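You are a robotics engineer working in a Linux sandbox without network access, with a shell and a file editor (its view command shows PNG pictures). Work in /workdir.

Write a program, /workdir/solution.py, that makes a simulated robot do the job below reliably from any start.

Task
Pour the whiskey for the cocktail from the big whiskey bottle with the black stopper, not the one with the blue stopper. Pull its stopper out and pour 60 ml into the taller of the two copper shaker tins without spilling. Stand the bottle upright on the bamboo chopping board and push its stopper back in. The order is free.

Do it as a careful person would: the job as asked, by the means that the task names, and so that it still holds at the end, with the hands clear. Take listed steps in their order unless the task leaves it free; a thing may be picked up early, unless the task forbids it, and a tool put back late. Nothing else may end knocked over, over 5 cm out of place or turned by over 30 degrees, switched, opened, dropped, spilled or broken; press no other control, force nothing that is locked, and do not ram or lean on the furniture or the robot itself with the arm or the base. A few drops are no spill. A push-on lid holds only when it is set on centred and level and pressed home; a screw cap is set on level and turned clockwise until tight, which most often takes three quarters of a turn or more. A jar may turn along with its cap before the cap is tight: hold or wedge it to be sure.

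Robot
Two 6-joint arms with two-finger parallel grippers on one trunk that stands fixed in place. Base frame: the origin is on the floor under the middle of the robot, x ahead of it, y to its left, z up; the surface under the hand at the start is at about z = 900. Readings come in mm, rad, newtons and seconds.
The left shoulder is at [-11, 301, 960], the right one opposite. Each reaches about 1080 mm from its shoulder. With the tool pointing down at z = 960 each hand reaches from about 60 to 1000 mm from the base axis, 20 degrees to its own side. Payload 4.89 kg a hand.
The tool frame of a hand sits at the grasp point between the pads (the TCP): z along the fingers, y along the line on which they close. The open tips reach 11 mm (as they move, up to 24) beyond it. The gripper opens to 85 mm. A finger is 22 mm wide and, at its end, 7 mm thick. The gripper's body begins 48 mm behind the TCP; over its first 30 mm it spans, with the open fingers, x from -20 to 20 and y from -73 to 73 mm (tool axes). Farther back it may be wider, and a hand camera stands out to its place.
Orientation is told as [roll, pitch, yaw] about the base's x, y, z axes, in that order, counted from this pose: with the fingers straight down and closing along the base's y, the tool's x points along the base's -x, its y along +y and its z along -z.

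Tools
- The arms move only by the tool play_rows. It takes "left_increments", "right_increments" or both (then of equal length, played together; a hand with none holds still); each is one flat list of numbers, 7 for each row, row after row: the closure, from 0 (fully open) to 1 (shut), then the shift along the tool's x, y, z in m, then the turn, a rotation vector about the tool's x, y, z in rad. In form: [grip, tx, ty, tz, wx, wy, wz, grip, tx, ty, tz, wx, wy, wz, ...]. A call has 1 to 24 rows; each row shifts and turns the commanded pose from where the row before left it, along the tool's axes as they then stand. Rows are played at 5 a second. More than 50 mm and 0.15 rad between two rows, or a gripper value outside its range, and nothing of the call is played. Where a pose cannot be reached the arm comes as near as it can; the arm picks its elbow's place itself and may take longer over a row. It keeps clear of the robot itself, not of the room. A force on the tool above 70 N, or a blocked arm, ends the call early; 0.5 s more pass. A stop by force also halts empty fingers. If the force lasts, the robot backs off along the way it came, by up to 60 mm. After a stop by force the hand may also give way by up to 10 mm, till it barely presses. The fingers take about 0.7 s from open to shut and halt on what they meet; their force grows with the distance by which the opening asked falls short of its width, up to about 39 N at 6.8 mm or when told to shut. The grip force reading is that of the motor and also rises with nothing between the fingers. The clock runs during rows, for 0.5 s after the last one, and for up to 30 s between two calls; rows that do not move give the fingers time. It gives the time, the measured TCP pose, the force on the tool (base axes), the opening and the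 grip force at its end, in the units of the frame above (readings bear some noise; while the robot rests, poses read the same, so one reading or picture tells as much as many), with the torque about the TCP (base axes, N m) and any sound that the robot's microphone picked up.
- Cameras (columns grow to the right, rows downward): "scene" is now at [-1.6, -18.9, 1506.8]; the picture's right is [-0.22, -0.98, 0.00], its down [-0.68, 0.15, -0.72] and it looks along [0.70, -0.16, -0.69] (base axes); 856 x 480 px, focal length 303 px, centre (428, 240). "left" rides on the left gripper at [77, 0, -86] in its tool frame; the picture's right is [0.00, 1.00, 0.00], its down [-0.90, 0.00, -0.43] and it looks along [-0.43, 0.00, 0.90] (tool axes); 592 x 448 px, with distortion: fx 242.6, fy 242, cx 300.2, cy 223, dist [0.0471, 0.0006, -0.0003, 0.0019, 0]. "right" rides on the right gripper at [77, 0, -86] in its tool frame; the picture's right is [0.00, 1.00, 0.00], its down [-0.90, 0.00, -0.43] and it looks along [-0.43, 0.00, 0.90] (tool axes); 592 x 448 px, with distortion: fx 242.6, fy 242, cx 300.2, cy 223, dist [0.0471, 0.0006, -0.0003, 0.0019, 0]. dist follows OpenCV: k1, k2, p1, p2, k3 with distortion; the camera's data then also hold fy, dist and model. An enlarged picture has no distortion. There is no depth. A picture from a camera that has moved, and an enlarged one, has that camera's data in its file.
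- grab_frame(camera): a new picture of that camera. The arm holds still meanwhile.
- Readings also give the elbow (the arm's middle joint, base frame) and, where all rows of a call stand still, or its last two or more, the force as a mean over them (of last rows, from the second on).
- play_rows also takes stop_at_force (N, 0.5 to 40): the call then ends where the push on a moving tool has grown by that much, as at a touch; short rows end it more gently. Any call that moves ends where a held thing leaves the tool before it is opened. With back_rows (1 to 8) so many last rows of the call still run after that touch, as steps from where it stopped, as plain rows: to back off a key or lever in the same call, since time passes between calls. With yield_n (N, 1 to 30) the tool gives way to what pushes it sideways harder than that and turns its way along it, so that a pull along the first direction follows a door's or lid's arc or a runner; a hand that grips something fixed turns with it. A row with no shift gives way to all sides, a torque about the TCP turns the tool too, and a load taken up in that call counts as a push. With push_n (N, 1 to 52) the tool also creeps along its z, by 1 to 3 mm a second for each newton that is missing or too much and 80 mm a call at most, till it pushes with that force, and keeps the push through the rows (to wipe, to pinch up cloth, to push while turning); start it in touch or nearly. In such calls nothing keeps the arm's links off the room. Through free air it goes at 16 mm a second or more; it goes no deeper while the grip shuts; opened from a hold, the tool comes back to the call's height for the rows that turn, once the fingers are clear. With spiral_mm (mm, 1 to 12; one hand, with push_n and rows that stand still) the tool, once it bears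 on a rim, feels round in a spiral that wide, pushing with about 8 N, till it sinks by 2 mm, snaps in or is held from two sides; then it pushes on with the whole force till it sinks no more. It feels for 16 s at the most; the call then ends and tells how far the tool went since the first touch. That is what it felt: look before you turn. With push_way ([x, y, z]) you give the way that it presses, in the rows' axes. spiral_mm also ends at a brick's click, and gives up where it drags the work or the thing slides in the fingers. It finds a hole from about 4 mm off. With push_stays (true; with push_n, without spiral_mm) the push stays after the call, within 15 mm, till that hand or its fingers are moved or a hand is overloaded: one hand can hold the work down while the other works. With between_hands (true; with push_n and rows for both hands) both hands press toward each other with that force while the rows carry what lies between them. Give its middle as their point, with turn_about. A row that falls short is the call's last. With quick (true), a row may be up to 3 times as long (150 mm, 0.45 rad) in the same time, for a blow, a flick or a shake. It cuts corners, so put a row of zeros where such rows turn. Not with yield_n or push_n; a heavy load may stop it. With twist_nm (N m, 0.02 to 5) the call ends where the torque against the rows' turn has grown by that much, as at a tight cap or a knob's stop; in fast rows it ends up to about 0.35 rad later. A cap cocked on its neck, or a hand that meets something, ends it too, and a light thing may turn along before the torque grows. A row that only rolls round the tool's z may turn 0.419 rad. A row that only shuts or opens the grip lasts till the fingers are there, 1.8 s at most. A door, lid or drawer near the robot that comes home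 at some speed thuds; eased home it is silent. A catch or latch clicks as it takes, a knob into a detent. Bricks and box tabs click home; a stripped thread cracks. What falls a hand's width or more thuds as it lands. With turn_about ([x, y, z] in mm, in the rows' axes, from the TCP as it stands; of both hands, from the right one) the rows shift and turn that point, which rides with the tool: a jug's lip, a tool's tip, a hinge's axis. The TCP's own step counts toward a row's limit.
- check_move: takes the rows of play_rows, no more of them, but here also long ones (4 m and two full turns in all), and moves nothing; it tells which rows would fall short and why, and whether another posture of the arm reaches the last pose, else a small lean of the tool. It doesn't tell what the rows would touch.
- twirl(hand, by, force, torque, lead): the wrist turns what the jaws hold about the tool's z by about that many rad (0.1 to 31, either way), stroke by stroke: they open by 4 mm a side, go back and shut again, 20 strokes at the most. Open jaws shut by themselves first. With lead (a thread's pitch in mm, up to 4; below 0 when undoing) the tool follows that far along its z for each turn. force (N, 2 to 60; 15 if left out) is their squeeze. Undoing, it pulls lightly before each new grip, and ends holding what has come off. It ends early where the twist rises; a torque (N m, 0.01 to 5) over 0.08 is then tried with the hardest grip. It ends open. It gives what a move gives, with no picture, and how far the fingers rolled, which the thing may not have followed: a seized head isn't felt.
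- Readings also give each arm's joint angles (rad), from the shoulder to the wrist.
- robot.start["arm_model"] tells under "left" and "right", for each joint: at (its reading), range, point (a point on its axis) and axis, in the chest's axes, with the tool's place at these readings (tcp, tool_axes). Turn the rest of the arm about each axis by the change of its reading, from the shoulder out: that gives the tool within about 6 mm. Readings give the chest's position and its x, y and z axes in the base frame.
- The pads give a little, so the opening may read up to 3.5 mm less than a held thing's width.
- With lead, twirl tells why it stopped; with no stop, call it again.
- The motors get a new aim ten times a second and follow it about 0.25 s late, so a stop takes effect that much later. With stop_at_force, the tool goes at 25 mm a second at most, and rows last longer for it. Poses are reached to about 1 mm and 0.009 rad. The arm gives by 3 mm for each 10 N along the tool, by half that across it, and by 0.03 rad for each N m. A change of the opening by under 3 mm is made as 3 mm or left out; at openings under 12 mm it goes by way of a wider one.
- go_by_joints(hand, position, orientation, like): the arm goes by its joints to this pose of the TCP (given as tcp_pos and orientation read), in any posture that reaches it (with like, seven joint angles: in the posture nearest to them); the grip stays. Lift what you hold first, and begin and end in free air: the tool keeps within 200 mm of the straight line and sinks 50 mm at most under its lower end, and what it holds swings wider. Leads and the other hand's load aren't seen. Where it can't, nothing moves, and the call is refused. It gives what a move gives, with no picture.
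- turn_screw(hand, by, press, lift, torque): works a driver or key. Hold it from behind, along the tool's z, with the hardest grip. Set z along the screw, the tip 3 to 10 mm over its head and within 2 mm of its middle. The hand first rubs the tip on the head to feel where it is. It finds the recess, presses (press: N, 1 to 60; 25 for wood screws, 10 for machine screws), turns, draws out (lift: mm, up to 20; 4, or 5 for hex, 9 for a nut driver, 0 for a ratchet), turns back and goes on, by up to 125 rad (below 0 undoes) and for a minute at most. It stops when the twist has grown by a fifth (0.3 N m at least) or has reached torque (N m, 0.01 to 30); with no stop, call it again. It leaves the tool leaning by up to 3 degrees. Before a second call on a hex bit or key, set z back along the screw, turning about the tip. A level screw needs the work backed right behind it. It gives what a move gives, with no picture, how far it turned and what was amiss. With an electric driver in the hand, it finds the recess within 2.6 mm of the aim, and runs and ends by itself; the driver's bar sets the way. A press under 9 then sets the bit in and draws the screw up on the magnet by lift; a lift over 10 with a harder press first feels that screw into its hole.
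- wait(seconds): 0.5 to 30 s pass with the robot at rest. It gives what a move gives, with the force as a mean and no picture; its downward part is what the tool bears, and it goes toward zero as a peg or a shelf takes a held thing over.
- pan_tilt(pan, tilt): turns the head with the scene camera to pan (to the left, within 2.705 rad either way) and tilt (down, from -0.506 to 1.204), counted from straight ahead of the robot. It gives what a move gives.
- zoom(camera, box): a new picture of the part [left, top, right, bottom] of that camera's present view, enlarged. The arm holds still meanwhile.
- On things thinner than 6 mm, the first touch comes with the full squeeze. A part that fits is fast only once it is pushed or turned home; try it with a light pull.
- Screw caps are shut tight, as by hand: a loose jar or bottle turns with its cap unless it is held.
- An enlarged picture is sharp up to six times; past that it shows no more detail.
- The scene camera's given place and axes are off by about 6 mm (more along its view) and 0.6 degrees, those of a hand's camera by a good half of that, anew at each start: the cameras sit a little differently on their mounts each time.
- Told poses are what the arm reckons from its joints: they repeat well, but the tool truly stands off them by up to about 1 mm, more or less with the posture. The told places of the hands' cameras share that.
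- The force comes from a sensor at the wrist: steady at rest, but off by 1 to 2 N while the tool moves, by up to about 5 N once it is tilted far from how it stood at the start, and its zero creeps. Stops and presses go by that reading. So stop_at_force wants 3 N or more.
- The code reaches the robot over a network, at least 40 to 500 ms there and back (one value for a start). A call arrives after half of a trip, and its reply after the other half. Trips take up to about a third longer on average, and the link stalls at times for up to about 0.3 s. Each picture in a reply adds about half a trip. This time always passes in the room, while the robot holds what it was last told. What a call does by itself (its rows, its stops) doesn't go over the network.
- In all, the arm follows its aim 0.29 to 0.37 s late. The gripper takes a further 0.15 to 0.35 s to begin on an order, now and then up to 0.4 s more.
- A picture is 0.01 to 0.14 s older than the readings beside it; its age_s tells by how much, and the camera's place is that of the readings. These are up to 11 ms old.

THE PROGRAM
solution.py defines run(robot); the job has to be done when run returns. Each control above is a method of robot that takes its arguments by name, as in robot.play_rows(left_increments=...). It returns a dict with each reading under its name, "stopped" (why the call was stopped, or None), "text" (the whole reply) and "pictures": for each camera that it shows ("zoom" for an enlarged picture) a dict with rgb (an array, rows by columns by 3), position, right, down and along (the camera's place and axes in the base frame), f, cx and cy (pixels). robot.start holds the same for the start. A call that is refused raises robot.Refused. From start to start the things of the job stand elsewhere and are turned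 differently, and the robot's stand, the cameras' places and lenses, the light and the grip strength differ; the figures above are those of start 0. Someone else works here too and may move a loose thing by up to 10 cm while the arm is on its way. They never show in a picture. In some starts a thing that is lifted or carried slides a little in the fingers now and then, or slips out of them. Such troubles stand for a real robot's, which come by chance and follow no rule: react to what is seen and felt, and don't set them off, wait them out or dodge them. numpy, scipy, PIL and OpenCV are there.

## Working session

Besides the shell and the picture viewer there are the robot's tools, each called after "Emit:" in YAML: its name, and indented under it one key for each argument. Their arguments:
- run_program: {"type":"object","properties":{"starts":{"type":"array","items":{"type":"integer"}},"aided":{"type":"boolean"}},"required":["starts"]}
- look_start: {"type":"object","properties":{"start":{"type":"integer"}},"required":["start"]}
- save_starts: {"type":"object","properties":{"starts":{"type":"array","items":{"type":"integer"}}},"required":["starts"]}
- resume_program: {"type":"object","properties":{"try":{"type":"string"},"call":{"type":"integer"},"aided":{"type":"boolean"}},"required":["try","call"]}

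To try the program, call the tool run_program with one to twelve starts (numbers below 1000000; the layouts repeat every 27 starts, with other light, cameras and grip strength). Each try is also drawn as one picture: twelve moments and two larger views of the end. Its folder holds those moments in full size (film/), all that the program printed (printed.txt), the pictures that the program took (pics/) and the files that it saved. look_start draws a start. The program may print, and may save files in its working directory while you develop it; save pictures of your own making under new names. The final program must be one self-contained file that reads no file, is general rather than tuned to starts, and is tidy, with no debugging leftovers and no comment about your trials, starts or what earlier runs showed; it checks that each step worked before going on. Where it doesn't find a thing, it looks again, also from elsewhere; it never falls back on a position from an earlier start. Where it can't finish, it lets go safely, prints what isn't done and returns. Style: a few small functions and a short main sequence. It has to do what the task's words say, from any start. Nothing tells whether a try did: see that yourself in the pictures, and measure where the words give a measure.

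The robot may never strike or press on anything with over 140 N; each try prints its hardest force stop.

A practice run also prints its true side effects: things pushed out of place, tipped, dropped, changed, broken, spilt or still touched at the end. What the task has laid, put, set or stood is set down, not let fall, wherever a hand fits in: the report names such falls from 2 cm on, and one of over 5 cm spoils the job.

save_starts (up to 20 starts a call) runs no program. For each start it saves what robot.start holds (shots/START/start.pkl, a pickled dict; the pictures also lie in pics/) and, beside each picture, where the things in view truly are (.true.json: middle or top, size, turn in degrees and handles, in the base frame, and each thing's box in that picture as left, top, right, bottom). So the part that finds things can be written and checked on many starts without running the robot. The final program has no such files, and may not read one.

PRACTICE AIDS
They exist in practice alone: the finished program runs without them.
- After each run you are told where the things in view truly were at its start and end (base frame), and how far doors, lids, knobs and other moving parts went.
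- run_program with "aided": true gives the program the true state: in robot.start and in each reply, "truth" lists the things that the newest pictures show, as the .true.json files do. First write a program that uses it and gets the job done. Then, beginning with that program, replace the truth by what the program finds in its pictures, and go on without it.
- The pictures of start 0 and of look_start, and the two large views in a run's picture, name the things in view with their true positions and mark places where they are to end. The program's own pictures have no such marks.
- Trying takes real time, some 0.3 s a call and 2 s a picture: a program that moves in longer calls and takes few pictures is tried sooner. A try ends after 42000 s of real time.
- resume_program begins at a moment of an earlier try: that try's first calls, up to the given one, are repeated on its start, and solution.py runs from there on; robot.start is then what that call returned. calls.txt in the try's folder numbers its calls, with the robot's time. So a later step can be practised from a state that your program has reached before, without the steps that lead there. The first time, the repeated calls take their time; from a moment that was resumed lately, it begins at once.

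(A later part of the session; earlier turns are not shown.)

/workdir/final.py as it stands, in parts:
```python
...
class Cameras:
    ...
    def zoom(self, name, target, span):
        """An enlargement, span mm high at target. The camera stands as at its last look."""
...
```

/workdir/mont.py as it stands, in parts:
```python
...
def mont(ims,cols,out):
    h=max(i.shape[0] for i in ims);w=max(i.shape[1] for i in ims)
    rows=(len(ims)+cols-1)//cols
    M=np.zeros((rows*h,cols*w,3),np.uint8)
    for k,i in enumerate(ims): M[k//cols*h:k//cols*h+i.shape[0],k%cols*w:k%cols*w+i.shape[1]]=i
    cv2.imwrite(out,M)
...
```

Emit:
run_program:
  starts: [212,213,214,215,216,217,218,219,220,221,222,223]
  aided: false

```text
start 212: the program ran to its end; ended at 294 s after 160 calls; force stops 0; side effects: none; picture: runs/044_start212/film.png
truly, at the start (base frame, mm): rye whiskey bottle middle [863.0, -157.0, 1029.0], turned -87.0 degrees; large copper shaker tin middle [422.0, -253.0, 988.0], turned -78.0 degrees; chopping board top [528.0, 143.0, 918.0], turned 88.0 degrees; bitters cap middle [570.0, -145.0, 1062.0], turned 112.0 degrees; half-lifted orange peel middle [568.0, 163.0, 968.0], turned 90.0 degrees; part-peeled orange middle [541.0, 187.0, 955.0], turned 90.0 degrees; bitters bottle middle [570.0, -145.0, 984.0], turned 112.0 degrees
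truly, at the end (base frame, mm): rye whiskey bottle middle [483.0, 43.0, 1047.0], turned -61.0 degrees; large copper shaker tin middle [422.0, -253.0, 988.0], turned -78.0 degrees; cork stopper middle [483.0, 43.0, 1176.0], turned -61.0 degrees; part-peeled orange middle [541.0, 188.0, 955.0], turned 90.0 degrees; half-lifted orange peel middle [568.0, 163.0, 968.0], turned 90.0 degrees; bamboo chopping board middle [528.0, 143.0, 909.0], turned 88.0 degrees; orange peel middle [601.0, 152.0, 923.0]; torn orange end middle [482.0, -67.0, 917.0], turned 90.0 degrees; bitters cap middle [570.0, -145.0, 1062.0], turned 112.0 degrees; bitters bottle middle [570.0, -145.0, 984.0], turned 112.0 degrees; tall copper jigger middle [550.0, -515.0, 961.0], turned 90.0 degrees; black muddler middle [540.0, -625.0, 1004.0], turned 90.0 degrees; small copper shaker tin middle [425.0, -565.0, 964.0], turned 90.0 degrees; cork stopper middle [754.0, -208.0, 1158.0], turned 142.0 degrees
truly, parts that move: syrup pump slides from 0 (shut) to 13 (open) mm: -0 at the start, -0 to -0 on the way, -0 at the end
Measured out: 61 ml.

start 213: the program ran to its end; ended at 397 s after 217 calls; force stops 0; side effects: none; picture: runs/044_start213/film.png
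truly, at the start (base frame, mm): rye whiskey bottle middle [821.0, 12.0, 1029.0], turned 77.0 degrees; large copper shaker tin middle [456.0, -153.0, 988.0], turned 88.0 degrees; chopping board top [578.0, 193.0, 918.0], turned 88.0 degrees; bitters cap middle [620.0, -95.0, 1062.0], turned 112.0 degrees; part-peeled orange middle [591.0, 238.0, 955.0], turned 90.0 degrees; half-lifted orange peel middle [618.0, 213.0, 968.0], turned 90.0 degrees; torn orange end middle [532.0, -17.0, 917.0], turned 90.0 degrees; bamboo chopping board middle [578.0, 193.0, 909.0], turned 88.0 degrees
truly, at the end (base frame, mm): rye whiskey bottle middle [493.0, 123.0, 1047.0], turned 110.0 degrees; large copper shaker tin middle [456.0, -153.0, 988.0], turned 88.0 degrees; chopping board top [578.0, 193.0, 918.0], turned 88.0 degrees; cork stopper middle [493.0, 123.0, 1176.0], turned 119.0 degrees; part-peeled orange middle [591.0, 237.0, 955.0], turned 90.0 degrees; half-lifted orange peel middle [618.0, 213.0, 968.0], turned 90.0 degrees; bamboo chopping board middle [578.0, 193.0, 909.0], turned 88.0 degrees; orange peel middle [651.0, 202.0, 923.0]; torn orange end middle [532.0, -17.0, 917.0], turned 90.0 degrees; bitters cap middle [620.0, -95.0, 1062.0], turned 112.0 degrees; bitters bottle middle [620.0, -95.0, 984.0], turned 112.0 degrees; small copper shaker tin middle [475.0, -515.0, 964.0], turned 90.0 degrees; black muddler middle [590.0, -575.0, 1004.0], turned 90.0 degrees; tall copper jigger middle [600.0, -465.0, 961.0], turned 90.0 degrees
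Trouble: the bottle keeps sliding in the fingers
Measured out: 77 ml.

start 214: the program ran to its end; ended at 294 s after 158 calls; force stops 0; side effects: none; picture: runs/044_start214/film.png
truly, at the start (base frame, mm): rye whiskey bottle middle [781.0, -44.0, 1029.0], turned 23.0 degrees; large copper shaker tin middle [439.0, -159.0, 988.0], turned 1.0 degrees; chopping board top [528.0, 143.0, 918.0], turned 88.0 degrees; bitters cap middle [570.0, -145.0, 1062.0], turned 112.0 degrees; part-peeled orange middle [541.0, 187.0, 955.0], turned 90.0 degrees; half-lifted orange peel middle [568.0, 163.0, 968.0], turned 90.0 degrees; bitters bottle middle [570.0, -145.0, 984.0], turned 112.0 degrees; torn orange end middle [482.0, -67.0, 917.0], turned 90.0 degrees; bamboo chopping board middle [528.0, 143.0, 909.0], turned 88.0 degrees; orange peel middle [601.0, 152.0, 923.0]
truly, at the end (base frame, mm): rye whiskey bottle middle [494.0, 50.0, 1047.0], turned -30.0 degrees; large copper shaker tin middle [439.0, -159.0, 988.0], turned 1.0 degrees; cork stopper middle [494.0, 50.0, 1176.0], turned -30.0 degrees; part-peeled orange middle [541.0, 187.0, 955.0], turned 90.0 degrees; half-lifted orange peel middle [568.0, 163.0, 968.0], turned 90.0 degrees; bamboo chopping board middle [528.0, 143.0, 909.0], turned 88.0 degrees; torn orange end middle [482.0, -67.0, 917.0], turned 90.0 degrees; orange peel middle [601.0, 152.0, 923.0]; bitters cap middle [570.0, -145.0, 1062.0], turned 112.0 degrees; bitters bottle middle [570.0, -145.0, 984.0], turned 112.0 degrees; tall copper jigger middle [550.0, -515.0, 961.0], turned 90.0 degrees; black muddler middle [540.0, -625.0, 1004.0], turned 90.0 degrees; small copper shaker tin middle [425.0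, -565.0, 964.0], turned 90.0 degrees; cork stopper middle [754.0, -208.0, 1158.0], turned 142.0 degrees
truly, parts that move: syrup pump slides from 0 (shut) to 13 (open) mm: -0 at the start, -0 to -0 on the way, -0 at the end
Measured out: 60 ml.

start 215: the program ran to its end; ended at 244 s after 141 calls; force stops 0; side effects: none; picture: runs/044_start215/film.png
truly, at the start (base frame, mm): rye whiskey bottle middle [846.0, -81.0, 1029.0], turned 160.0 degrees; large copper shaker tin middle [500.0, -239.0, 988.0], turned 157.0 degrees; chopping board top [578.0, 93.0, 918.0], turned 88.0 degrees; bitters cap middle [620.0, -195.0, 1062.0], turned 112.0 degrees; part-peeled orange middle [591.0, 138.0, 955.0], turned 90.0 degrees; half-lifted orange peel middle [618.0, 113.0, 968.0], turned 90.0 degrees; torn orange end middle [532.0, -117.0, 917.0], turned 90.0 degrees; bitters bottle middle [620.0, -195.0, 984.0], turned 112.0 degrees; bamboo chopping board middle [578.0, 93.0, 909.0], turned 88.0 degrees
truly, at the end (base frame, mm): rye whiskey bottle middle [486.0, 7.0, 1047.0], turned 120.0 degrees; large copper shaker tin middle [500.0, -239.0, 988.0], turned 157.0 degrees; chopping board top [578.0, 93.0, 918.0], turned 88.0 degrees; cork stopper middle [486.0, 7.0, 1176.0], turned 119.0 degrees; part-peeled orange middle [591.0, 138.0, 955.0], turned 90.0 degrees; half-lifted orange peel middle [618.0, 113.0, 968.0], turned 90.0 degrees; bamboo chopping board middle [578.0, 93.0, 909.0], turned 88.0 degrees; orange peel middle [651.0, 102.0, 923.0]; torn orange end middle [532.0, -117.0, 917.0], turned 90.0 degrees; bitters cap middle [620.0, -195.0, 1062.0], turned 112.0 degrees; bitters bottle middle [620.0, -195.0,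 984.0], turned 112.0 degrees; small copper shaker tin middle [475.0, -615.0, 964.0], turned 90.0 degrees; tall copper jigger middle [600.0, -565.0, 961.0], turned 90.0 degrees
truly, parts that move: syrup pump slides from 0 (shut) to 13 (open) mm: -0 at the start, -0 to -0 on the way, -0 at the end
Measured out: 58 ml.

start 216: the program ran to its end; ended at 287 s after 163 calls; force stops 0; side effects: none; picture: runs/044_start216/film.png
truly, at the start (base frame, mm): rye whiskey bottle middle [650.0, -189.0, 1029.0], turned 129.0 degrees; large copper shaker tin middle [451.0, -299.0, 988.0], turned 178.0 degrees; chopping board top [528.0, 92.0, 918.0], turned 88.0 degrees; bitters cap middle [570.0, -196.0, 1062.0], turned 112.0 degrees; cork stopper middle [650.0, -189.0, 1158.0], turned 129.0 degrees; bitters bottle middle [570.0, -196.0, 984.0], turned 112.0 degrees; cork stopper middle [754.0, -259.0, 1158.0], turned 142.0 degrees; half-lifted orange peel middle [568.0, 113.0, 968.0], turned 90.0 degrees; part-peeled orange middle [541.0, 137.0, 955.0], turned 90.0 degrees; torn orange end middle [482.0, -117.0, 917.0], turned 90.0 degrees; gilt glass mug middle [586.0, -394.0, 946.0], turned 18.0 degrees; gilt rocks glass middle [435.0, -500.0, 946.0], turned 110.0 degrees; bamboo chopping board middle [528.0, 92.0, 909.0], turned 88.0 degrees
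truly, at the end (base frame, mm): rye whiskey bottle middle [486.0, -14.0, 1047.0], turned 119.0 degrees; large copper shaker tin middle [451.0, -299.0, 988.0], turned 178.0 degrees; cork stopper middle [486.0, -14.0, 1176.0], turned 112.0 degrees; part-peeled orange middle [541.0, 137.0, 955.0], turned 90.0 degrees; half-lifted orange peel middle [568.0, 113.0, 968.0], turned 90.0 degrees; bamboo chopping board middle [528.0, 92.0, 909.0], turned 88.0 degrees; orange peel middle [601.0, 102.0, 923.0]; torn orange end middle [482.0, -117.0, 917.0], turned 90.0 degrees; bitters cap middle [570.0, -196.0, 1062.0], turned 112.0 degrees; bitters bottle middle [570.0, -196.0, 984.0], turned 112.0 degrees; cork stopper middle [754.0, -259.0, 1158.0], turned 142.0 degrees; tall copper jigger middle [550.0, -565.0, 961.0], turned 90.0 degrees; small copper shaker tin middle [425.0, -615.0, 964.0], turned 90.0 degrees; black muddler middle [540.0, -675.0, 1004.0], turned 90.0 degrees
truly, parts that move: syrup pump slides from 0 (shut) to 13 (open) mm: -0 at the start, -0 to -0 on the way, -0 at the end
Measured out: 60 ml.

start 217: the program ran to its end; ended at 287 s after 170 calls; force stops 0; side effects: none; picture: runs/044_start217/film.png
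truly, at the start (base frame, mm): rye whiskey bottle middle [650.0, -139.0, 1029.0], turned 129.0 degrees; large copper shaker tin middle [449.0, -244.0, 988.0], turned -171.0 degrees; chopping board top [528.0, 142.0, 918.0], turned 88.0 degrees; bitters cap middle [570.0, -146.0, 1062.0], turned 112.0 degrees; cork stopper middle [650.0, -139.0, 1158.0], turned 129.0 degrees; half-lifted orange peel middle [568.0, 163.0, 968.0], turned 90.0 degrees; part-peeled orange middle [541.0, 187.0, 955.0], turned 90.0 degrees; bitters bottle middle [570.0, -146.0, 984.0], turned 112.0 degrees; gilt rocks glass middle [435.0, -450.0, 946.0], turned 110.0 degrees; cork stopper middle [754.0, -209.0, 1158.0], turned 142.0 degrees; gilt glass mug middle [586.0, -344.0, 946.0], turned 18.0 degrees; bamboo chopping board middle [528.0, 142.0, 909.0], turned 88.0 degrees; small copper shaker tin middle [425.0, -565.0, 964.0], turned 90.0 degrees; torn orange end middle [482.0, -67.0, 917.0], turned 90.0 degrees; tall copper jigger middle [550.0, -515.0, 961.0], turned 90.0 degrees; orange peel middle [601.0, 151.0, 923.0]
truly, at the end (base frame, mm): rye whiskey bottle middle [487.0, 52.0, 1047.0], turned 120.0 degrees; large copper shaker tin middle [449.0, -244.0, 988.0], turned -171.0 degrees; cork stopper middle [487.0, 52.0, 1176.0], turned 115.0 degrees; part-peeled orange middle [541.0, 187.0, 955.0], turned 90.0 degrees; half-lifted orange peel middle [568.0, 163.0, 968.0], turned 90.0 degrees; bamboo chopping board middle [528.0, 142.0, 909.0], turned 88.0 degrees; orange peel middle [601.0, 151.0, 923.0]; torn orange end middle [482.0, -67.0, 917.0], turned 90.0 degrees; bitters cap middle [570.0, -146.0, 1062.0], turned 112.0 degrees; bitters bottle middle [570.0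, -146.0, 984.0], turned 112.0 degrees; tall copper jigger middle [550.0, -515.0, 961.0], turned 90.0 degrees; black muddler middle [540.0, -625.0, 1004.0], turned 90.0 degrees; small copper shaker tin middle [425.0, -565.0, 964.0], turned 90.0 degrees; cork stopper middle [754.0, -209.0, 1158.0], turned 142.0 degrees; gilt rocks glass middle [435.0, -450.0, 946.0], turned 110.0 degrees
truly, parts that move: syrup pump slides from 0 (shut) to 13 (open) mm: -0 at the start, -0 to -0 on the way, -0 at the end
Measured out: 58 ml.

start 218: the program ran to its end; ended at 286 s after 159 calls; force stops 0; side effects: none; picture: runs/044_start218/film.png
truly, at the start (base frame, mm): rye whiskey bottle middle [820.0, -132.0, 1029.0], turned -134.0 degrees; large copper shaker tin middle [465.0, -229.0, 988.0], turned -172.0 degrees; chopping board top [578.0, 93.0, 918.0], turned 88.0 degrees; bitters cap middle [620.0, -195.0, 1062.0], turned 112.0 degrees; part-peeled orange middle [591.0, 138.0, 955.0], turned 90.0 degrees; half-lifted orange peel middle [618.0, 113.0, 968.0], turned 90.0 degrees
truly, at the end (base frame, mm): rye whiskey bottle middle [489.0, 6.0, 1047.0], turned 165.0 degrees; large copper shaker tin middle [465.0, -229.0, 988.0], turned -172.0 degrees; chopping board top [578.0, 93.0, 918.0], turned 88.0 degrees; cork stopper middle [489.0, 6.0, 1176.0], turned 165.0 degrees; part-peeled orange middle [591.0, 137.0, 955.0], turned 90.0 degrees; half-lifted orange peel middle [618.0, 113.0, 968.0], turned 90.0 degrees; bamboo chopping board middle [578.0, 93.0, 909.0], turned 88.0 degrees; torn orange end middle [532.0, -117.0, 917.0], turned 90.0 degrees; bitters cap middle [620.0, -195.0, 1062.0], turned 112.0 degrees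; orange peel middle [651.0, 102.0, 923.0]; bitters bottle middle [620.0, -195.0, 984.0], turned 112.0 degrees; small copper shaker tin middle [475.0, -615.0, 964.0], turned 90.0 degrees; tall copper jigger middle [600.0, -565.0, 961.0], turned 90.0 degrees
truly, parts that move: syrup pump slides from 0 (shut) to 13 (open) mm: -0 at the start, -0 to -0 on the way, -0 at the end
Measured out: 59 ml.

start 219: the program ran to its end; ended at 280 s after 160 calls; force stops 0; side effects: none; picture: runs/044_start219/film.png
truly, at the start (base frame, mm): rye whiskey bottle middle [650.0, -139.0, 1029.0], turned 129.0 degrees; large copper shaker tin middle [389.0, -133.0, 988.0], turned 74.0 degrees; chopping board top [528.0, 143.0, 918.0], turned 88.0 degrees; cork stopper middle [650.0, -139.0, 1158.0], turned 129.0 degrees; bitters cap middle [570.0, -145.0, 1062.0], turned 112.0 degrees; half-lifted orange peel middle [568.0, 163.0, 968.0], turned 90.0 degrees; part-peeled orange middle [541.0, 187.0, 955.0], turned 90.0 degrees; bamboo chopping board middle [528.0, 143.0, 909.0], turned 88.0 degrees; torn orange end middle [482.0, -67.0, 917.0], turned 90.0 degrees; orange peel middle [601.0, 152.0, 923.0]
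truly, at the end (base frame, mm): rye whiskey bottle middle [488.0, 51.0, 1047.0], turned 120.0 degrees; large copper shaker tin middle [389.0, -133.0, 988.0], turned 74.0 degrees; cork stopper middle [488.0, 51.0, 1176.0], turned 119.0 degrees; part-peeled orange middle [541.0, 187.0, 955.0], turned 90.0 degrees; half-lifted orange peel middle [568.0, 163.0, 968.0], turned 90.0 degrees; bamboo chopping board middle [528.0, 143.0, 909.0], turned 88.0 degrees; orange peel middle [601.0, 152.0, 923.0]; torn orange end middle [482.0, -67.0, 917.0], turned 90.0 degrees; bitters cap middle [570.0, -145.0, 1062.0], turned 112.0 degrees; bitters bottle middle [570.0, -145.0, 984.0], turned 112.0 degrees; tall copper jigger middle [550.0, -515.0, 961.0], turned 90.0 degrees; black muddler middle [540.0, -625.0, 1004.0], turned 90.0 degrees; small copper shaker tin middle [425.0, -565.0, 964.0], turned 90.0 degrees; cork stopper middle [754.0, -208.0, 1158.0], turned 142.0 degrees
truly, parts that move: syrup pump slides from 0 (shut) to 13 (open) mm: -0 at the start, -0 to -0 on the way, -0 at the end
Measured out: 61 ml.

start 220: the program ran to its end; ended at 404 s after 239 calls; force stops 0; side effects: none; picture: runs/044_start220/film.png
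truly, at the start (base frame, mm): rye whiskey bottle middle [765.0, -95.0, 1029.0], turned -178.0 degrees; large copper shaker tin middle [468.0, -236.0, 988.0], turned 107.0 degrees; chopping board top [578.0, 143.0, 918.0], turned 88.0 degrees; bitters cap middle [620.0, -145.0, 1062.0], turned 112.0 degrees; bitters bottle middle [620.0, -145.0, 984.0], turned 112.0 degrees; cork stopper middle [765.0, -95.0, 1158.0], turned -178.0 degrees; half-lifted orange peel middle [618.0, 163.0, 968.0], turned 90.0 degrees; part-peeled orange middle [591.0, 188.0, 955.0], turned 90.0 degrees; cork stopper middle [804.0, -208.0, 1158.0], turned 142.0 degrees; gilt rocks glass middle [485.0, -450.0, 946.0], turned 110.0 degrees; torn orange end middle [532.0, -67.0, 917.0], turned 90.0 degrees; gilt glass mug middle [637.0, -344.0, 946.0], turned 18.0 degrees; bamboo chopping board middle [578.0, 143.0, 909.0], turned 88.0 degrees
truly, at the end (base frame, mm): rye whiskey bottle middle [485.0, 58.0, 1047.0], turned 144.0 degrees; large copper shaker tin middle [468.0, -236.0, 988.0], turned 107.0 degrees; chopping board top [578.0, 143.0, 918.0], turned 88.0 degrees; cork stopper middle [485.0, 58.0, 1176.0], turned 154.0 degrees; part-peeled orange middle [591.0, 187.0, 955.0], turned 90.0 degrees; half-lifted orange peel middle [618.0, 163.0, 968.0], turned 90.0 degrees; bamboo chopping board middle [578.0, 143.0, 909.0], turned 88.0 degrees; torn orange end middle [532.0, -67.0, 917.0], turned 90.0 degrees; orange peel middle [651.0, 152.0, 923.0]; bitters cap middle [620.0, -145.0, 1062.0], turned 112.0 degrees; bitters bottle middle [620.0, -145.0, 984.0], turned 112.0 degrees; small copper shaker tin middle [475.0, -565.0, 964.0], turned 90.0 degrees; tall copper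 jigger middle [600.0, -515.0, 961.0], turned 90.0 degrees; black muddler middle [590.0, -625.0, 1004.0], turned 90.0 degrees
truly, parts that move: syrup pump slides from 0 (shut) to 13 (open) mm: -0 at the start, -0 to -0 on the way, -0 at the end
Trouble: the left hand did not get through (stopped in row 7 (left hand): the held thing left the tool; the commanded pose is now the measured one)
Trouble: the bottle keeps sliding in the fingers
Measured out: 73 ml.

start 221: the program ran to its end; ended at 331 s after 163 calls; force stops 0; side effects: none; picture: runs/044_start221/film.png
truly, at the start (base frame, mm): rye whiskey bottle middle [767.0, -93.0, 1029.0], turned 177.0 degrees; large copper shaker tin middle [470.0, -189.0, 988.0], turned 19.0 degrees; chopping board top [578.0, 142.0, 918.0], turned 88.0 degrees; bitters cap middle [620.0, -146.0, 1062.0], turned 112.0 degrees; part-peeled orange middle [591.0, 187.0, 955.0], turned 90.0 degrees; half-lifted orange peel middle [618.0, 163.0, 968.0], turned 90.0 degrees
truly, at the end (base frame, mm): rye whiskey bottle middle [489.0, 52.0, 1047.0], turned 120.0 degrees; large copper shaker tin middle [470.0, -189.0, 988.0], turned 19.0 degrees; chopping board top [578.0, 142.0, 918.0], turned 88.0 degrees; cork stopper middle [489.0, 52.0, 1176.0], turned 120.0 degrees; part-peeled orange middle [591.0, 187.0, 955.0], turned 90.0 degrees; half-lifted orange peel middle [618.0, 163.0, 968.0], turned 90.0 degrees; bamboo chopping board middle [578.0, 142.0, 909.0], turned 88.0 degrees; orange peel middle [651.0, 152.0, 923.0]; bitters cap middle [620.0, -146.0, 1062.0], turned 112.0 degrees; bitters bottle middle [620.0, -146.0, 984.0], turned 112.0 degrees; small copper shaker tin middle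 [475.0, -565.0, 964.0], turned 90.0 degrees; tall copper jigger middle [600.0, -515.0, 961.0], turned 90.0 degrees; black muddler middle [590.0, -625.0, 1004.0], turned 90.0 degrees
truly, parts that move: syrup pump slides from 0 (shut) to 13 (open) mm: -0 at the start, -0 to -0 on the way, -0 at the end
Measured out: 60 ml.

start 222: the program ran to its end; ended at 585 s after 296 calls; force stops 0; side effects: none; picture: runs/044_start222/film.png
truly, at the start (base frame, mm): rye whiskey bottle middle [884.0, -3.0, 1029.0], turned -32.0 degrees; large copper shaker tin middle [477.0, -166.0, 988.0], turned -29.0 degrees; chopping board top [578.0, 143.0, 918.0], turned 88.0 degrees; bitters cap middle [620.0, -145.0, 1062.0], turned 112.0 degrees; part-peeled orange middle [591.0, 188.0, 955.0], turned 90.0 degrees; half-lifted orange peel middle [618.0, 163.0, 968.0], turned 90.0 degrees; bamboo chopping board middle [578.0, 143.0, 909.0], turned 88.0 degrees
truly, at the end (base frame, mm): rye whiskey bottle middle [484.0, 43.0, 1047.0], turned -60.0 degrees; large copper shaker tin middle [477.0, -166.0, 988.0], turned -29.0 degrees; chopping board top [578.0, 143.0, 918.0], turned 88.0 degrees; cork stopper middle [484.0, 43.0, 1176.0], turned -69.0 degrees; part-peeled orange middle [591.0, 187.0, 955.0], turned 90.0 degrees; half-lifted orange peel middle [618.0, 163.0, 968.0], turned 90.0 degrees; bamboo chopping board middle [578.0, 143.0, 909.0], turned 88.0 degrees; orange peel middle [651.0, 152.0, 923.0]; torn orange end middle [532.0, -67.0, 917.0], turned 90.0 degrees; bitters cap middle [620.0, -145.0, 1062.0], turned 112.0 degrees; bitters bottle middle [620.0, -145.0, 984.0], turned 112.0 degrees; small copper shaker tin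 middle [475.0, -565.0, 964.0], turned 90.0 degrees; tall copper jigger middle [600.0, -515.0, 961.0], turned 90.0 degrees; black muddler middle [590.0, -625.0, 1004.0], turned 90.0 degrees; gilt rocks glass middle [485.0, -450.0, 946.0], turned 110.0 degrees
truly, parts that move: syrup pump slides from 0 (shut) to 13 (open) mm: -0 at the start, -0 to -0 on the way, -0 at the end
Trouble: the bottle has slid far in the fingers
Trouble: the bottle has slid far in the fingers
Trouble: the bottle has slid far in the fingers
Measured out: 65 ml.

start 223: the program ran to its end; ended at 257 s after 143 calls; force stops 0; side effects: none; picture: runs/044_start223/film.png
truly, at the start (base frame, mm): rye whiskey bottle middle [801.0, -79.0, 1029.0], turned -166.0 degrees; large copper shaker tin middle [446.0, -289.0, 988.0], turned 166.0 degrees; chopping board top [528.0, 143.0, 918.0], turned 88.0 degrees; bitters cap middle [570.0, -145.0, 1062.0], turned 112.0 degrees; half-lifted orange peel middle [568.0, 163.0, 968.0], turned 90.0 degrees; part-peeled orange middle [541.0, 187.0, 955.0], turned 90.0 degrees; bamboo chopping board middle [528.0, 143.0, 909.0], turned 88.0 degrees; torn orange end middle [482.0, -67.0, 917.0], turned 90.0 degrees; orange peel middle [601.0, 152.0, 923.0]; bitters bottle middle [570.0, -145.0, 984.0], turned 112.0 degrees
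truly, at the end (base frame, mm): rye whiskey bottle middle [492.0, 53.0, 1047.0], turned 150.0 degrees; large copper shaker tin middle [446.0, -289.0, 988.0], turned 166.0 degrees; cork stopper middle [492.0, 53.0, 1176.0], turned 150.0 degrees; part-peeled orange middle [541.0, 187.0, 955.0], turned 90.0 degrees; half-lifted orange peel middle [568.0, 163.0, 968.0], turned 90.0 degrees; bamboo chopping board middle [528.0, 143.0, 909.0], turned 88.0 degrees; torn orange end middle [482.0, -67.0, 917.0], turned 90.0 degrees; orange peel middle [601.0, 152.0, 923.0]; bitters cap middle [570.0, -145.0, 1062.0], turned 112.0 degrees; bitters bottle middle [570.0, -145.0, 984.0], turned 112.0 degrees; tall copper jigger middle [550.0, -515.0, 961.0], turned 90.0 degrees; black muddler middle [540.0, -625.0, 1004.0], turned 90.0 degrees; small copper shaker tin middle [425.0, -565.0, 964.0], turned 90.0 degrees; cork stopper middle [754.0, -208.0, 1158.0], turned 142.0 degrees
truly, parts that move: syrup pump slides from 0 (shut) to 13 (open) mm: -0 at the start, -0 to -0 on the way, -0 at the end
Measured out: 57 ml.
```

```bash
cd /workdir; ls runs/044_start213 runs/044_start213/pics | head -120; cut -c1-200 runs/044_start213/calls.txt | sed -n 60,217p
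```

```text
runs/044_start213:
calls.txt
film
film.png
pics
printed.txt
solution.py

runs/044_start213/pics:
000_left.json
000_left.png
000_right.json
000_right.png
000_scene.json
000_scene.png
005_left.json
005_left.png
007_scene.json
007_scene.png
008_zoom.json
008_zoom.png
013_left.json
013_left.png
014_zoom.json
014_zoom.png
017_left.json
017_left.png
018_zoom.json
018_zoom.png
021_left.json
021_left.png
022_zoom.json
022_zoom.png
032_scene.json
032_scene.png
034_zoom.json
034_zoom.png
037_zoom.json
037_zoom.png
039_zoom.json
039_zoom.png
042_scene.json
042_scene.png
061_left.json
061_left.png
062_zoom.json
062_zoom.png
076_right.json
076_right.png
078_right.json
078_right.png
083_scene.json
083_scene.png
084_zoom.json
084_zoom.png
087_scene.json
087_scene.png
089_zoom.json
089_zoom.png
091_right.json
091_right.png
095_scene.json
095_scene.png
096_zoom.json
096_zoom.png
097_right.json
097_right.png
101_scene.json
101_scene.png
102_zoom.json
102_zoom.png
107_scene.json
107_scene.png
109_zoom.json
109_zoom.png
111_right.json
111_right.png
115_scene.json
115_scene.png
116_zoom.json
116_zoom.png
117_right.json
117_right.png
120_scene.json
120_scene.png
121_zoom.json
121_zoom.png
125_scene.json
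125_scene.png
127_zoom.json
127_zoom.png
130_scene.json
130_scene.png
132_zoom.json
132_zoom.png
134_right.json
134_right.png
138_scene.json
138_scene.png
139_zoom.json
139_zoom.png
140_right.json
140_right.png
143_scene.json
143_scene.png
144_zoom.json
144_zoom.png
145_right.json
145_right.png
148_scene.json
148_scene.png
149_zoom.json
149_zoom.png
153_scene.json
153_scene.png
155_zoom.json
155_zoom.png
158_scene.json
158_scene.png
160_zoom.json
60 117.4 s grab_frame
61 120.0 s play_rows
62 120.3 s grab_frame
63 122.7 s play_rows
64 125.4 s play_rows
65 127.0 s pan_tilt
66 127.3 s grab_frame
67 127.7 s zoom
68 131.9 s play_rows
69 133.4 s pan_tilt
70 133.7 s grab_frame
71 135.1 s wait
72 135.3 s zoom
73 139.3 s play_rows
74 139.6 s grab_frame
75 142.8 s play_rows
76 144.7 s pan_tilt
77 144.9 s grab_frame
78 145.3 s zoom
79 146.2 s grab_frame
80 151.6 s play_rows
81 152.9 s pan_tilt
82 153.2 s grab_frame
83 153.6 s zoom
84 157.2 s play_rows
85 160.9 s play_rows
86 162.7 s pan_tilt
87 162.9 s grab_frame
88 164.3 s wait
89 164.6 s zoom
90 168.7 s play_rows
91 168.9 s grab_frame
92 172.2 s play_rows
93 174.0 s pan_tilt
94 174.2 s grab_frame
95 174.7 s zoom
96 175.6 s grab_frame
97 181.1 s play_rows
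98 182.5 s pan_tilt
99 182.7 s grab_frame
100 183.1 s zoom
101 186.8 s play_rows
102 190.4 s play_rows
103 192.3 s pan_tilt
104 192.5 s grab_frame
105 193.9 s wait
106 194.2 s zoom
107 195.8 s play_rows
108 197.1 s pan_tilt
109 197.3 s grab_frame
110 198.8 s wait
111 199.0 s zoom
112 203.0 s play_rows
113 203.2 s grab_frame
114 206.5 s play_rows
115 208.3 s pan_tilt
116 208.6 s grab_frame
117 209.0 s zoom
118 209.9 s grab_frame
119 211.6 s play_rows
120 212.8 s pan_tilt
121 213.2 s grab_frame
122 213.7 s zoom
123 214.6 s grab_frame
124 220.0 s play_rows
125 221.3 s pan_tilt
126 221.6 s grab_frame
127 222.0 s zoom
128 225.5 s play_rows
129 229.4 s play_rows
130 231.2 s pan_tilt
131 231.5 s grab_frame
132 232.9 s wait
133 233.1 s zoom
134 234.8 s play_rows
135 236.1 s pan_tilt
136 236.3 s grab_frame
137 237.8 s wait
138 238.1 s zoom
139 239.7 s play_rows
140 241.0 s pan_tilt
141 241.3 s grab_frame
142 242.7 s wait
143 243.0 s zoom
144 245.7 s play_rows
145 247.0 s play_rows
146 248.4 s play_rows
147 249.9 s play_rows
148 251.2 s pan_tilt
149 251.5 s grab_frame
150 251.9 s zoom
151 256.1 s play_rows
152 257.4 s wait
153 263.1 s play_rows
154 268.8 s play_rows
155 271.2 s play_rows
156 275.2 s play_rows
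157 276.7 s play_rows
158 277.9 s wait
159 280.7 s play_rows
160 282.2 s play_rows
161 283.9 s play_rows
162 286.1 s play_rows
163 288.1 s play_rows
164 288.4 s grab_frame
165 288.9 s zoom
166 291.4 s play_rows
167 295.5 s play_rows
168 298.0 s play_rows
169 299.5 s play_rows
170 299.8 s grab_frame
171 302.3 s play_rows
172 302.6 s grab_frame
173 304.9 s play_rows
174 307.6 s play_rows
175 309.1 s pan_tilt
176 309.4 s grab_frame
177 309.8 s zoom
178 314.0 s play_rows
179 315.5 s pan_tilt
180 315.8 s grab_frame
181 317.1 s wait
182 317.4 s zoom
183 323.1 s play_rows
184 324.3 s wait
185 328.8 s play_rows
186 332.5 s play_rows
187 334.0 s play_rows
188 335.2 s wait
189 337.3 s play_rows
190 339.0 s play_rows
191 340.7 s play_rows
192 342.8 s play_rows
193 344.9 s play_rows
194 345.1 s grab_frame
195 345.6 s zoom
196 348.0 s play_rows
197 352.1 s play_rows
198 354.6 s play_rows
199 356.2 s pan_tilt
200 356.4 s grab_frame
201 361.8 s play_rows
202 362.0 s zoom
203 366.7 s play_rows
204 368.0 s wait
205 371.3 s play_rows
206 373.4 s play_rows
207 378.9 s play_rows
208 380.7 s play_rows
209 382.4 s play_rows
210 387.5 s play_rows
211 389.2 s play_rows
212 390.6 s play_rows
213 392.3 s play_rows
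214 394.4 s play_rows
215 396.5 s play_rows
216 396.8 s grab_frame
217 397.2 s zoom
```

View /workdir/runs/044_start213/film.png

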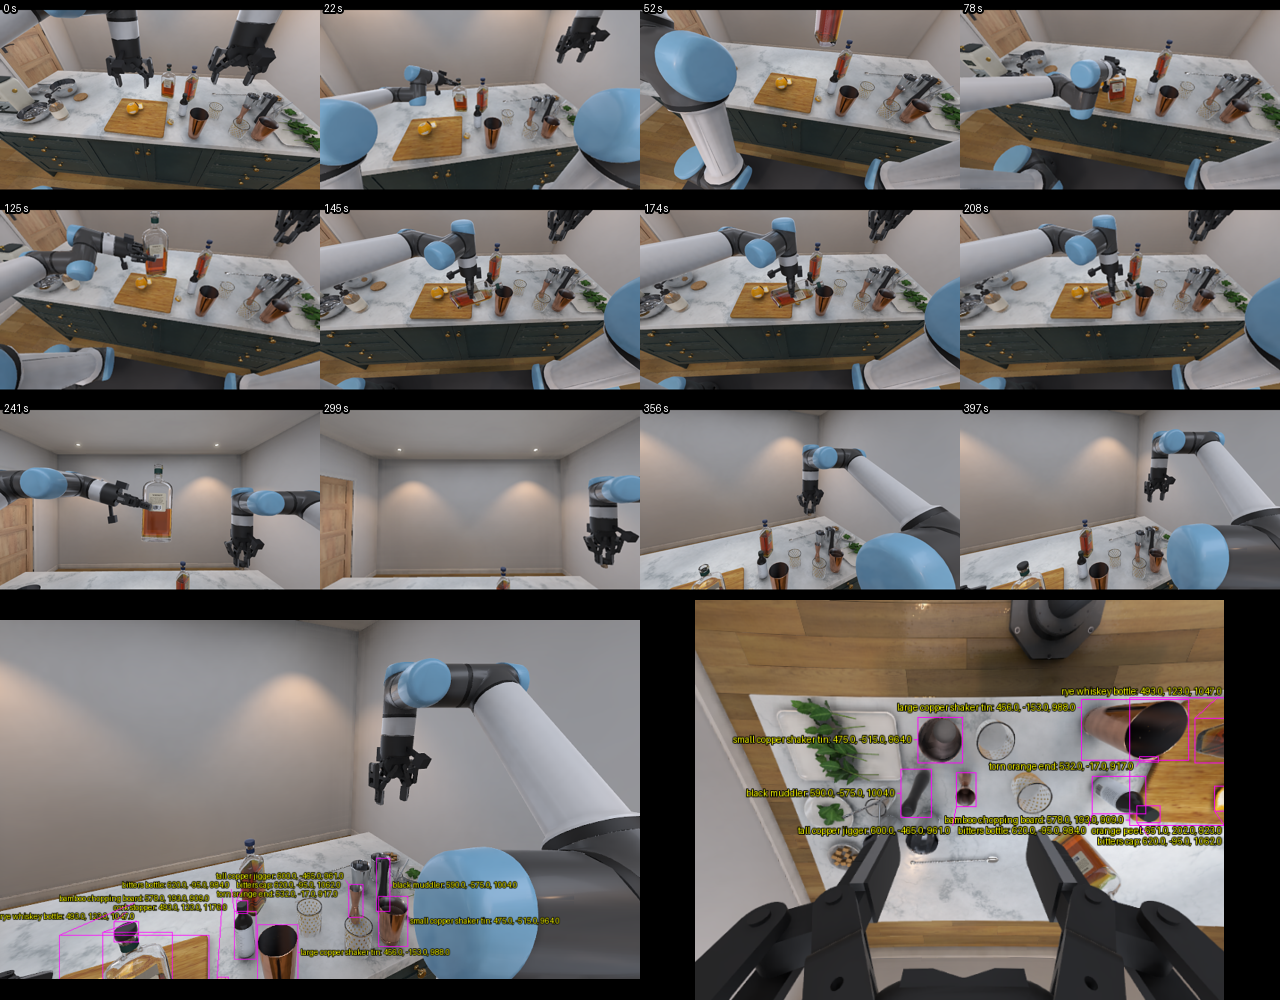

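```bash
cd /workdir; ls runs/044_start213/pics/*zoom.png | xargs -n1 basename | tr '\n' ' '; echo; python3 mont.py 5 /tmp/m213.png $(ls runs/044_start213/pics/*zoom.png | sed -n 9,28p); ls runs/044_start220/pics/*zoom.png | xargs -n1 basename | tr '\n' ' '; cat mont.py; cat dev.py | head -40; cat tips.py
```

```text
008_zoom.png 014_zoom.png 018_zoom.png 022_zoom.png 034_zoom.png 037_zoom.png 039_zoom.png 062_zoom.png 084_zoom.png 089_zoom.png 096_zoom.png 102_zoom.png 109_zoom.png 116_zoom.png 121_zoom.png 127_zoom.png 132_zoom.png 139_zoom.png 144_zoom.png 149_zoom.png 155_zoom.png 160_zoom.png 165_zoom.png 172_zoom.png 189_zoom.png 202_zoom.png 207_zoom.png 221_zoom.png 229_zoom.png 245_zoom.png 
008_zoom.png 014_zoom.png 017_zoom.png 029_zoom.png 032_zoom.png 034_zoom.png 060_zoom.png 095_zoom.png 110_zoom.png 115_zoom.png 122_zoom.png 127_zoom.png 134_zoom.png 141_zoom.png 146_zoom.png 152_zoom.png 157_zoom.png 163_zoom.png 168_zoom.png 173_zoom.png 179_zoom.png 184_zoom.png 189_zoom.png 196_zoom.png 213_zoom.png 226_zoom.png 231_zoom.png 245_zoom.png 253_zoom.png 269_zoom.png import sys,cv2,numpy as np,json
def mont(ims,cols,out):
    h=max(i.shape[0] for i in ims);w=max(i.shape[1] for i in ims)
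    rows=(len(ims)+cols-1)//cols
    M=np.zeros((rows*h,cols*w,3),np.uint8)
    for k,i in enumerate(ims): M[k//cols*h:k//cols*h+i.shape[0],k%cols*w:k%cols*w+i.shape[1]]=i
    cv2.imwrite(out,M)
if __name__=='__main__':
    mont([cv2.imread(f) for f in sys.argv[3:]],int(sys.argv[1]),sys.argv[2])
import json,cv2,numpy as np,glob
from mont import mont
np.set_printoptions(precision=2,suppress=True,linewidth=200)
def pic(f):
    f=f.rsplit('.',1)[0] if f.endswith('.png') else f
    d=json.load(open(f+'.json')); p={k:(np.array(v) if isinstance(v,list) else v) for k,v in d.items()}
    p['rgb']=cv2.imread(f+'.png')[...,::-1].copy(); return p
def proj(pic,P):
    d=np.asarray(P,float)-pic['position']; z=d@pic['along']
    x,y=d@pic['right']/z,d@pic['down']/z
    if 'dist' in pic:
        k1,k2,p1,p2,k3=pic['dist']; r=x*x+y*y; s=1+r*(k1+r*(k2+r*k3))
        x,y=x*s+2*p1*x*y+p2*(r+2*x*x),y*s+p1*(r+2*y*y)+2*p2*x*y
    return np.stack([pic['cx']+pic['f']*x,pic['cy']+pic.get('fy',pic['f'])*y],-1)
def sample(pic,P,img=None):
    uv=proj(pic,P).astype(np.float32)
    return cv2.remap(pic['rgb'] if img is None else img,uv[...,0],uv[...,1],cv2.INTER_LINEAR)
def truth(s):
    d={}
    for c in ['scene','left','right']:
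        for t in json.load(open(f'/workdir/shots/{s}/pics/000_{c}.true.json'))['things']: d.setdefault(t['name'],t)
    o=d['part-peeled orange']['centre']; sh=np.array([o[0]-541,o[1]-137,0.])
    return dict(rye=np.array(d['rye whiskey bottle']['centre']),yaw=d['rye whiskey bottle']['yaw'],tin=np.array(d['large copper shaker tin']['centre']),shift=sh,wheat=sh+[754,-258,1029],bitters=sh+[570,-195,984],board=sh+[528,93,918])
import glob,re,sys
import final as S
for d in sorted(sum([glob.glob(p+'/log.txt') for p in sys.argv[1:]],[])):
    print(d[5:-8]); cur=None; after=False; last=None; ull=None
    for l in open(d):
        m=re.match(r"find_lean .*'lean', (\S+), 'believed', (\S+), 'true', (.*)",l)
        if m:
            if after: cur['post']=float(m[1]); cur['pt']=m[3].split()[-1].strip(')'); after=False
            else: last=float(m[1]); lt=m[3].split()[-1].strip(')')
        m=re.match(r"tip #\d+ start (\S+) beyond (\S+) poured (\S+)",l)
        if m: cur=dict(start=float(m[1]),b=float(m[2]),p=float(m[3]),pre=last,u=ull,g=grip)
        if 'after tip' in l: after=True
        if l.startswith('Trouble'): print('     ',l[:60].strip())
        m=re.match(r"read_ullage.*'ullage', (\S+), 'ml', (\S+), (?:'grip', array\((\[.*?\])\), (\S+),)?",l)
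        if m:
            ull=float(m[1]); grip=(m[3],m[4])
            if cur:
                got=float(m[2])-cur['p']; late=cur['start']-S.flow_tilt(cur['u'])
                print('   u %.1f late %5.2f want %5.1f got %5.1f  true_late %5.2f  pre %5.1f post %5.1f  grip'%(cur['u'],late,3.65*cur['b']**1.5,got,late+cur['b']-S.tilt_for(got),cur['pre'],cur.get('post',99)),cur['g'],'->',grip); cur=None
```

View /tmp/m213.png

```text
read_image /tmp/m213.png failed: ret.returncode=1, ret.stderr=b'convert: the picture is 4280x1920 pixels; each side may be at most 4096\n'
```

```bash
cd /workdir; cat > zm.py <<'E'
import sys,glob,cv2,numpy as np
from mont import mont
d,lo,hi,cols=sys.argv[1],int(sys.argv[2]),int(sys.argv[3]),int(sys.argv[4])
ims=[]
for f in sorted(glob.glob(d+'/pics/*zoom.png')):
    n=int(f.split('/')[-1][:3])
    if lo<=n<=hi:
        i=cv2.imread(f); i=cv2.resize(i,(480,int(480*i.shape[0]/i.shape[1])),interpolation=cv2.INTER_AREA)[:270]
        cv2.putText(i,str(n),(5,20),0,.7,(0,255,255),2); ims.append(i)
mont(ims,cols,'/tmp/zm.png')
E
python3 zm.py runs/044_start213 84 210 4
```

```text
(no output)
```

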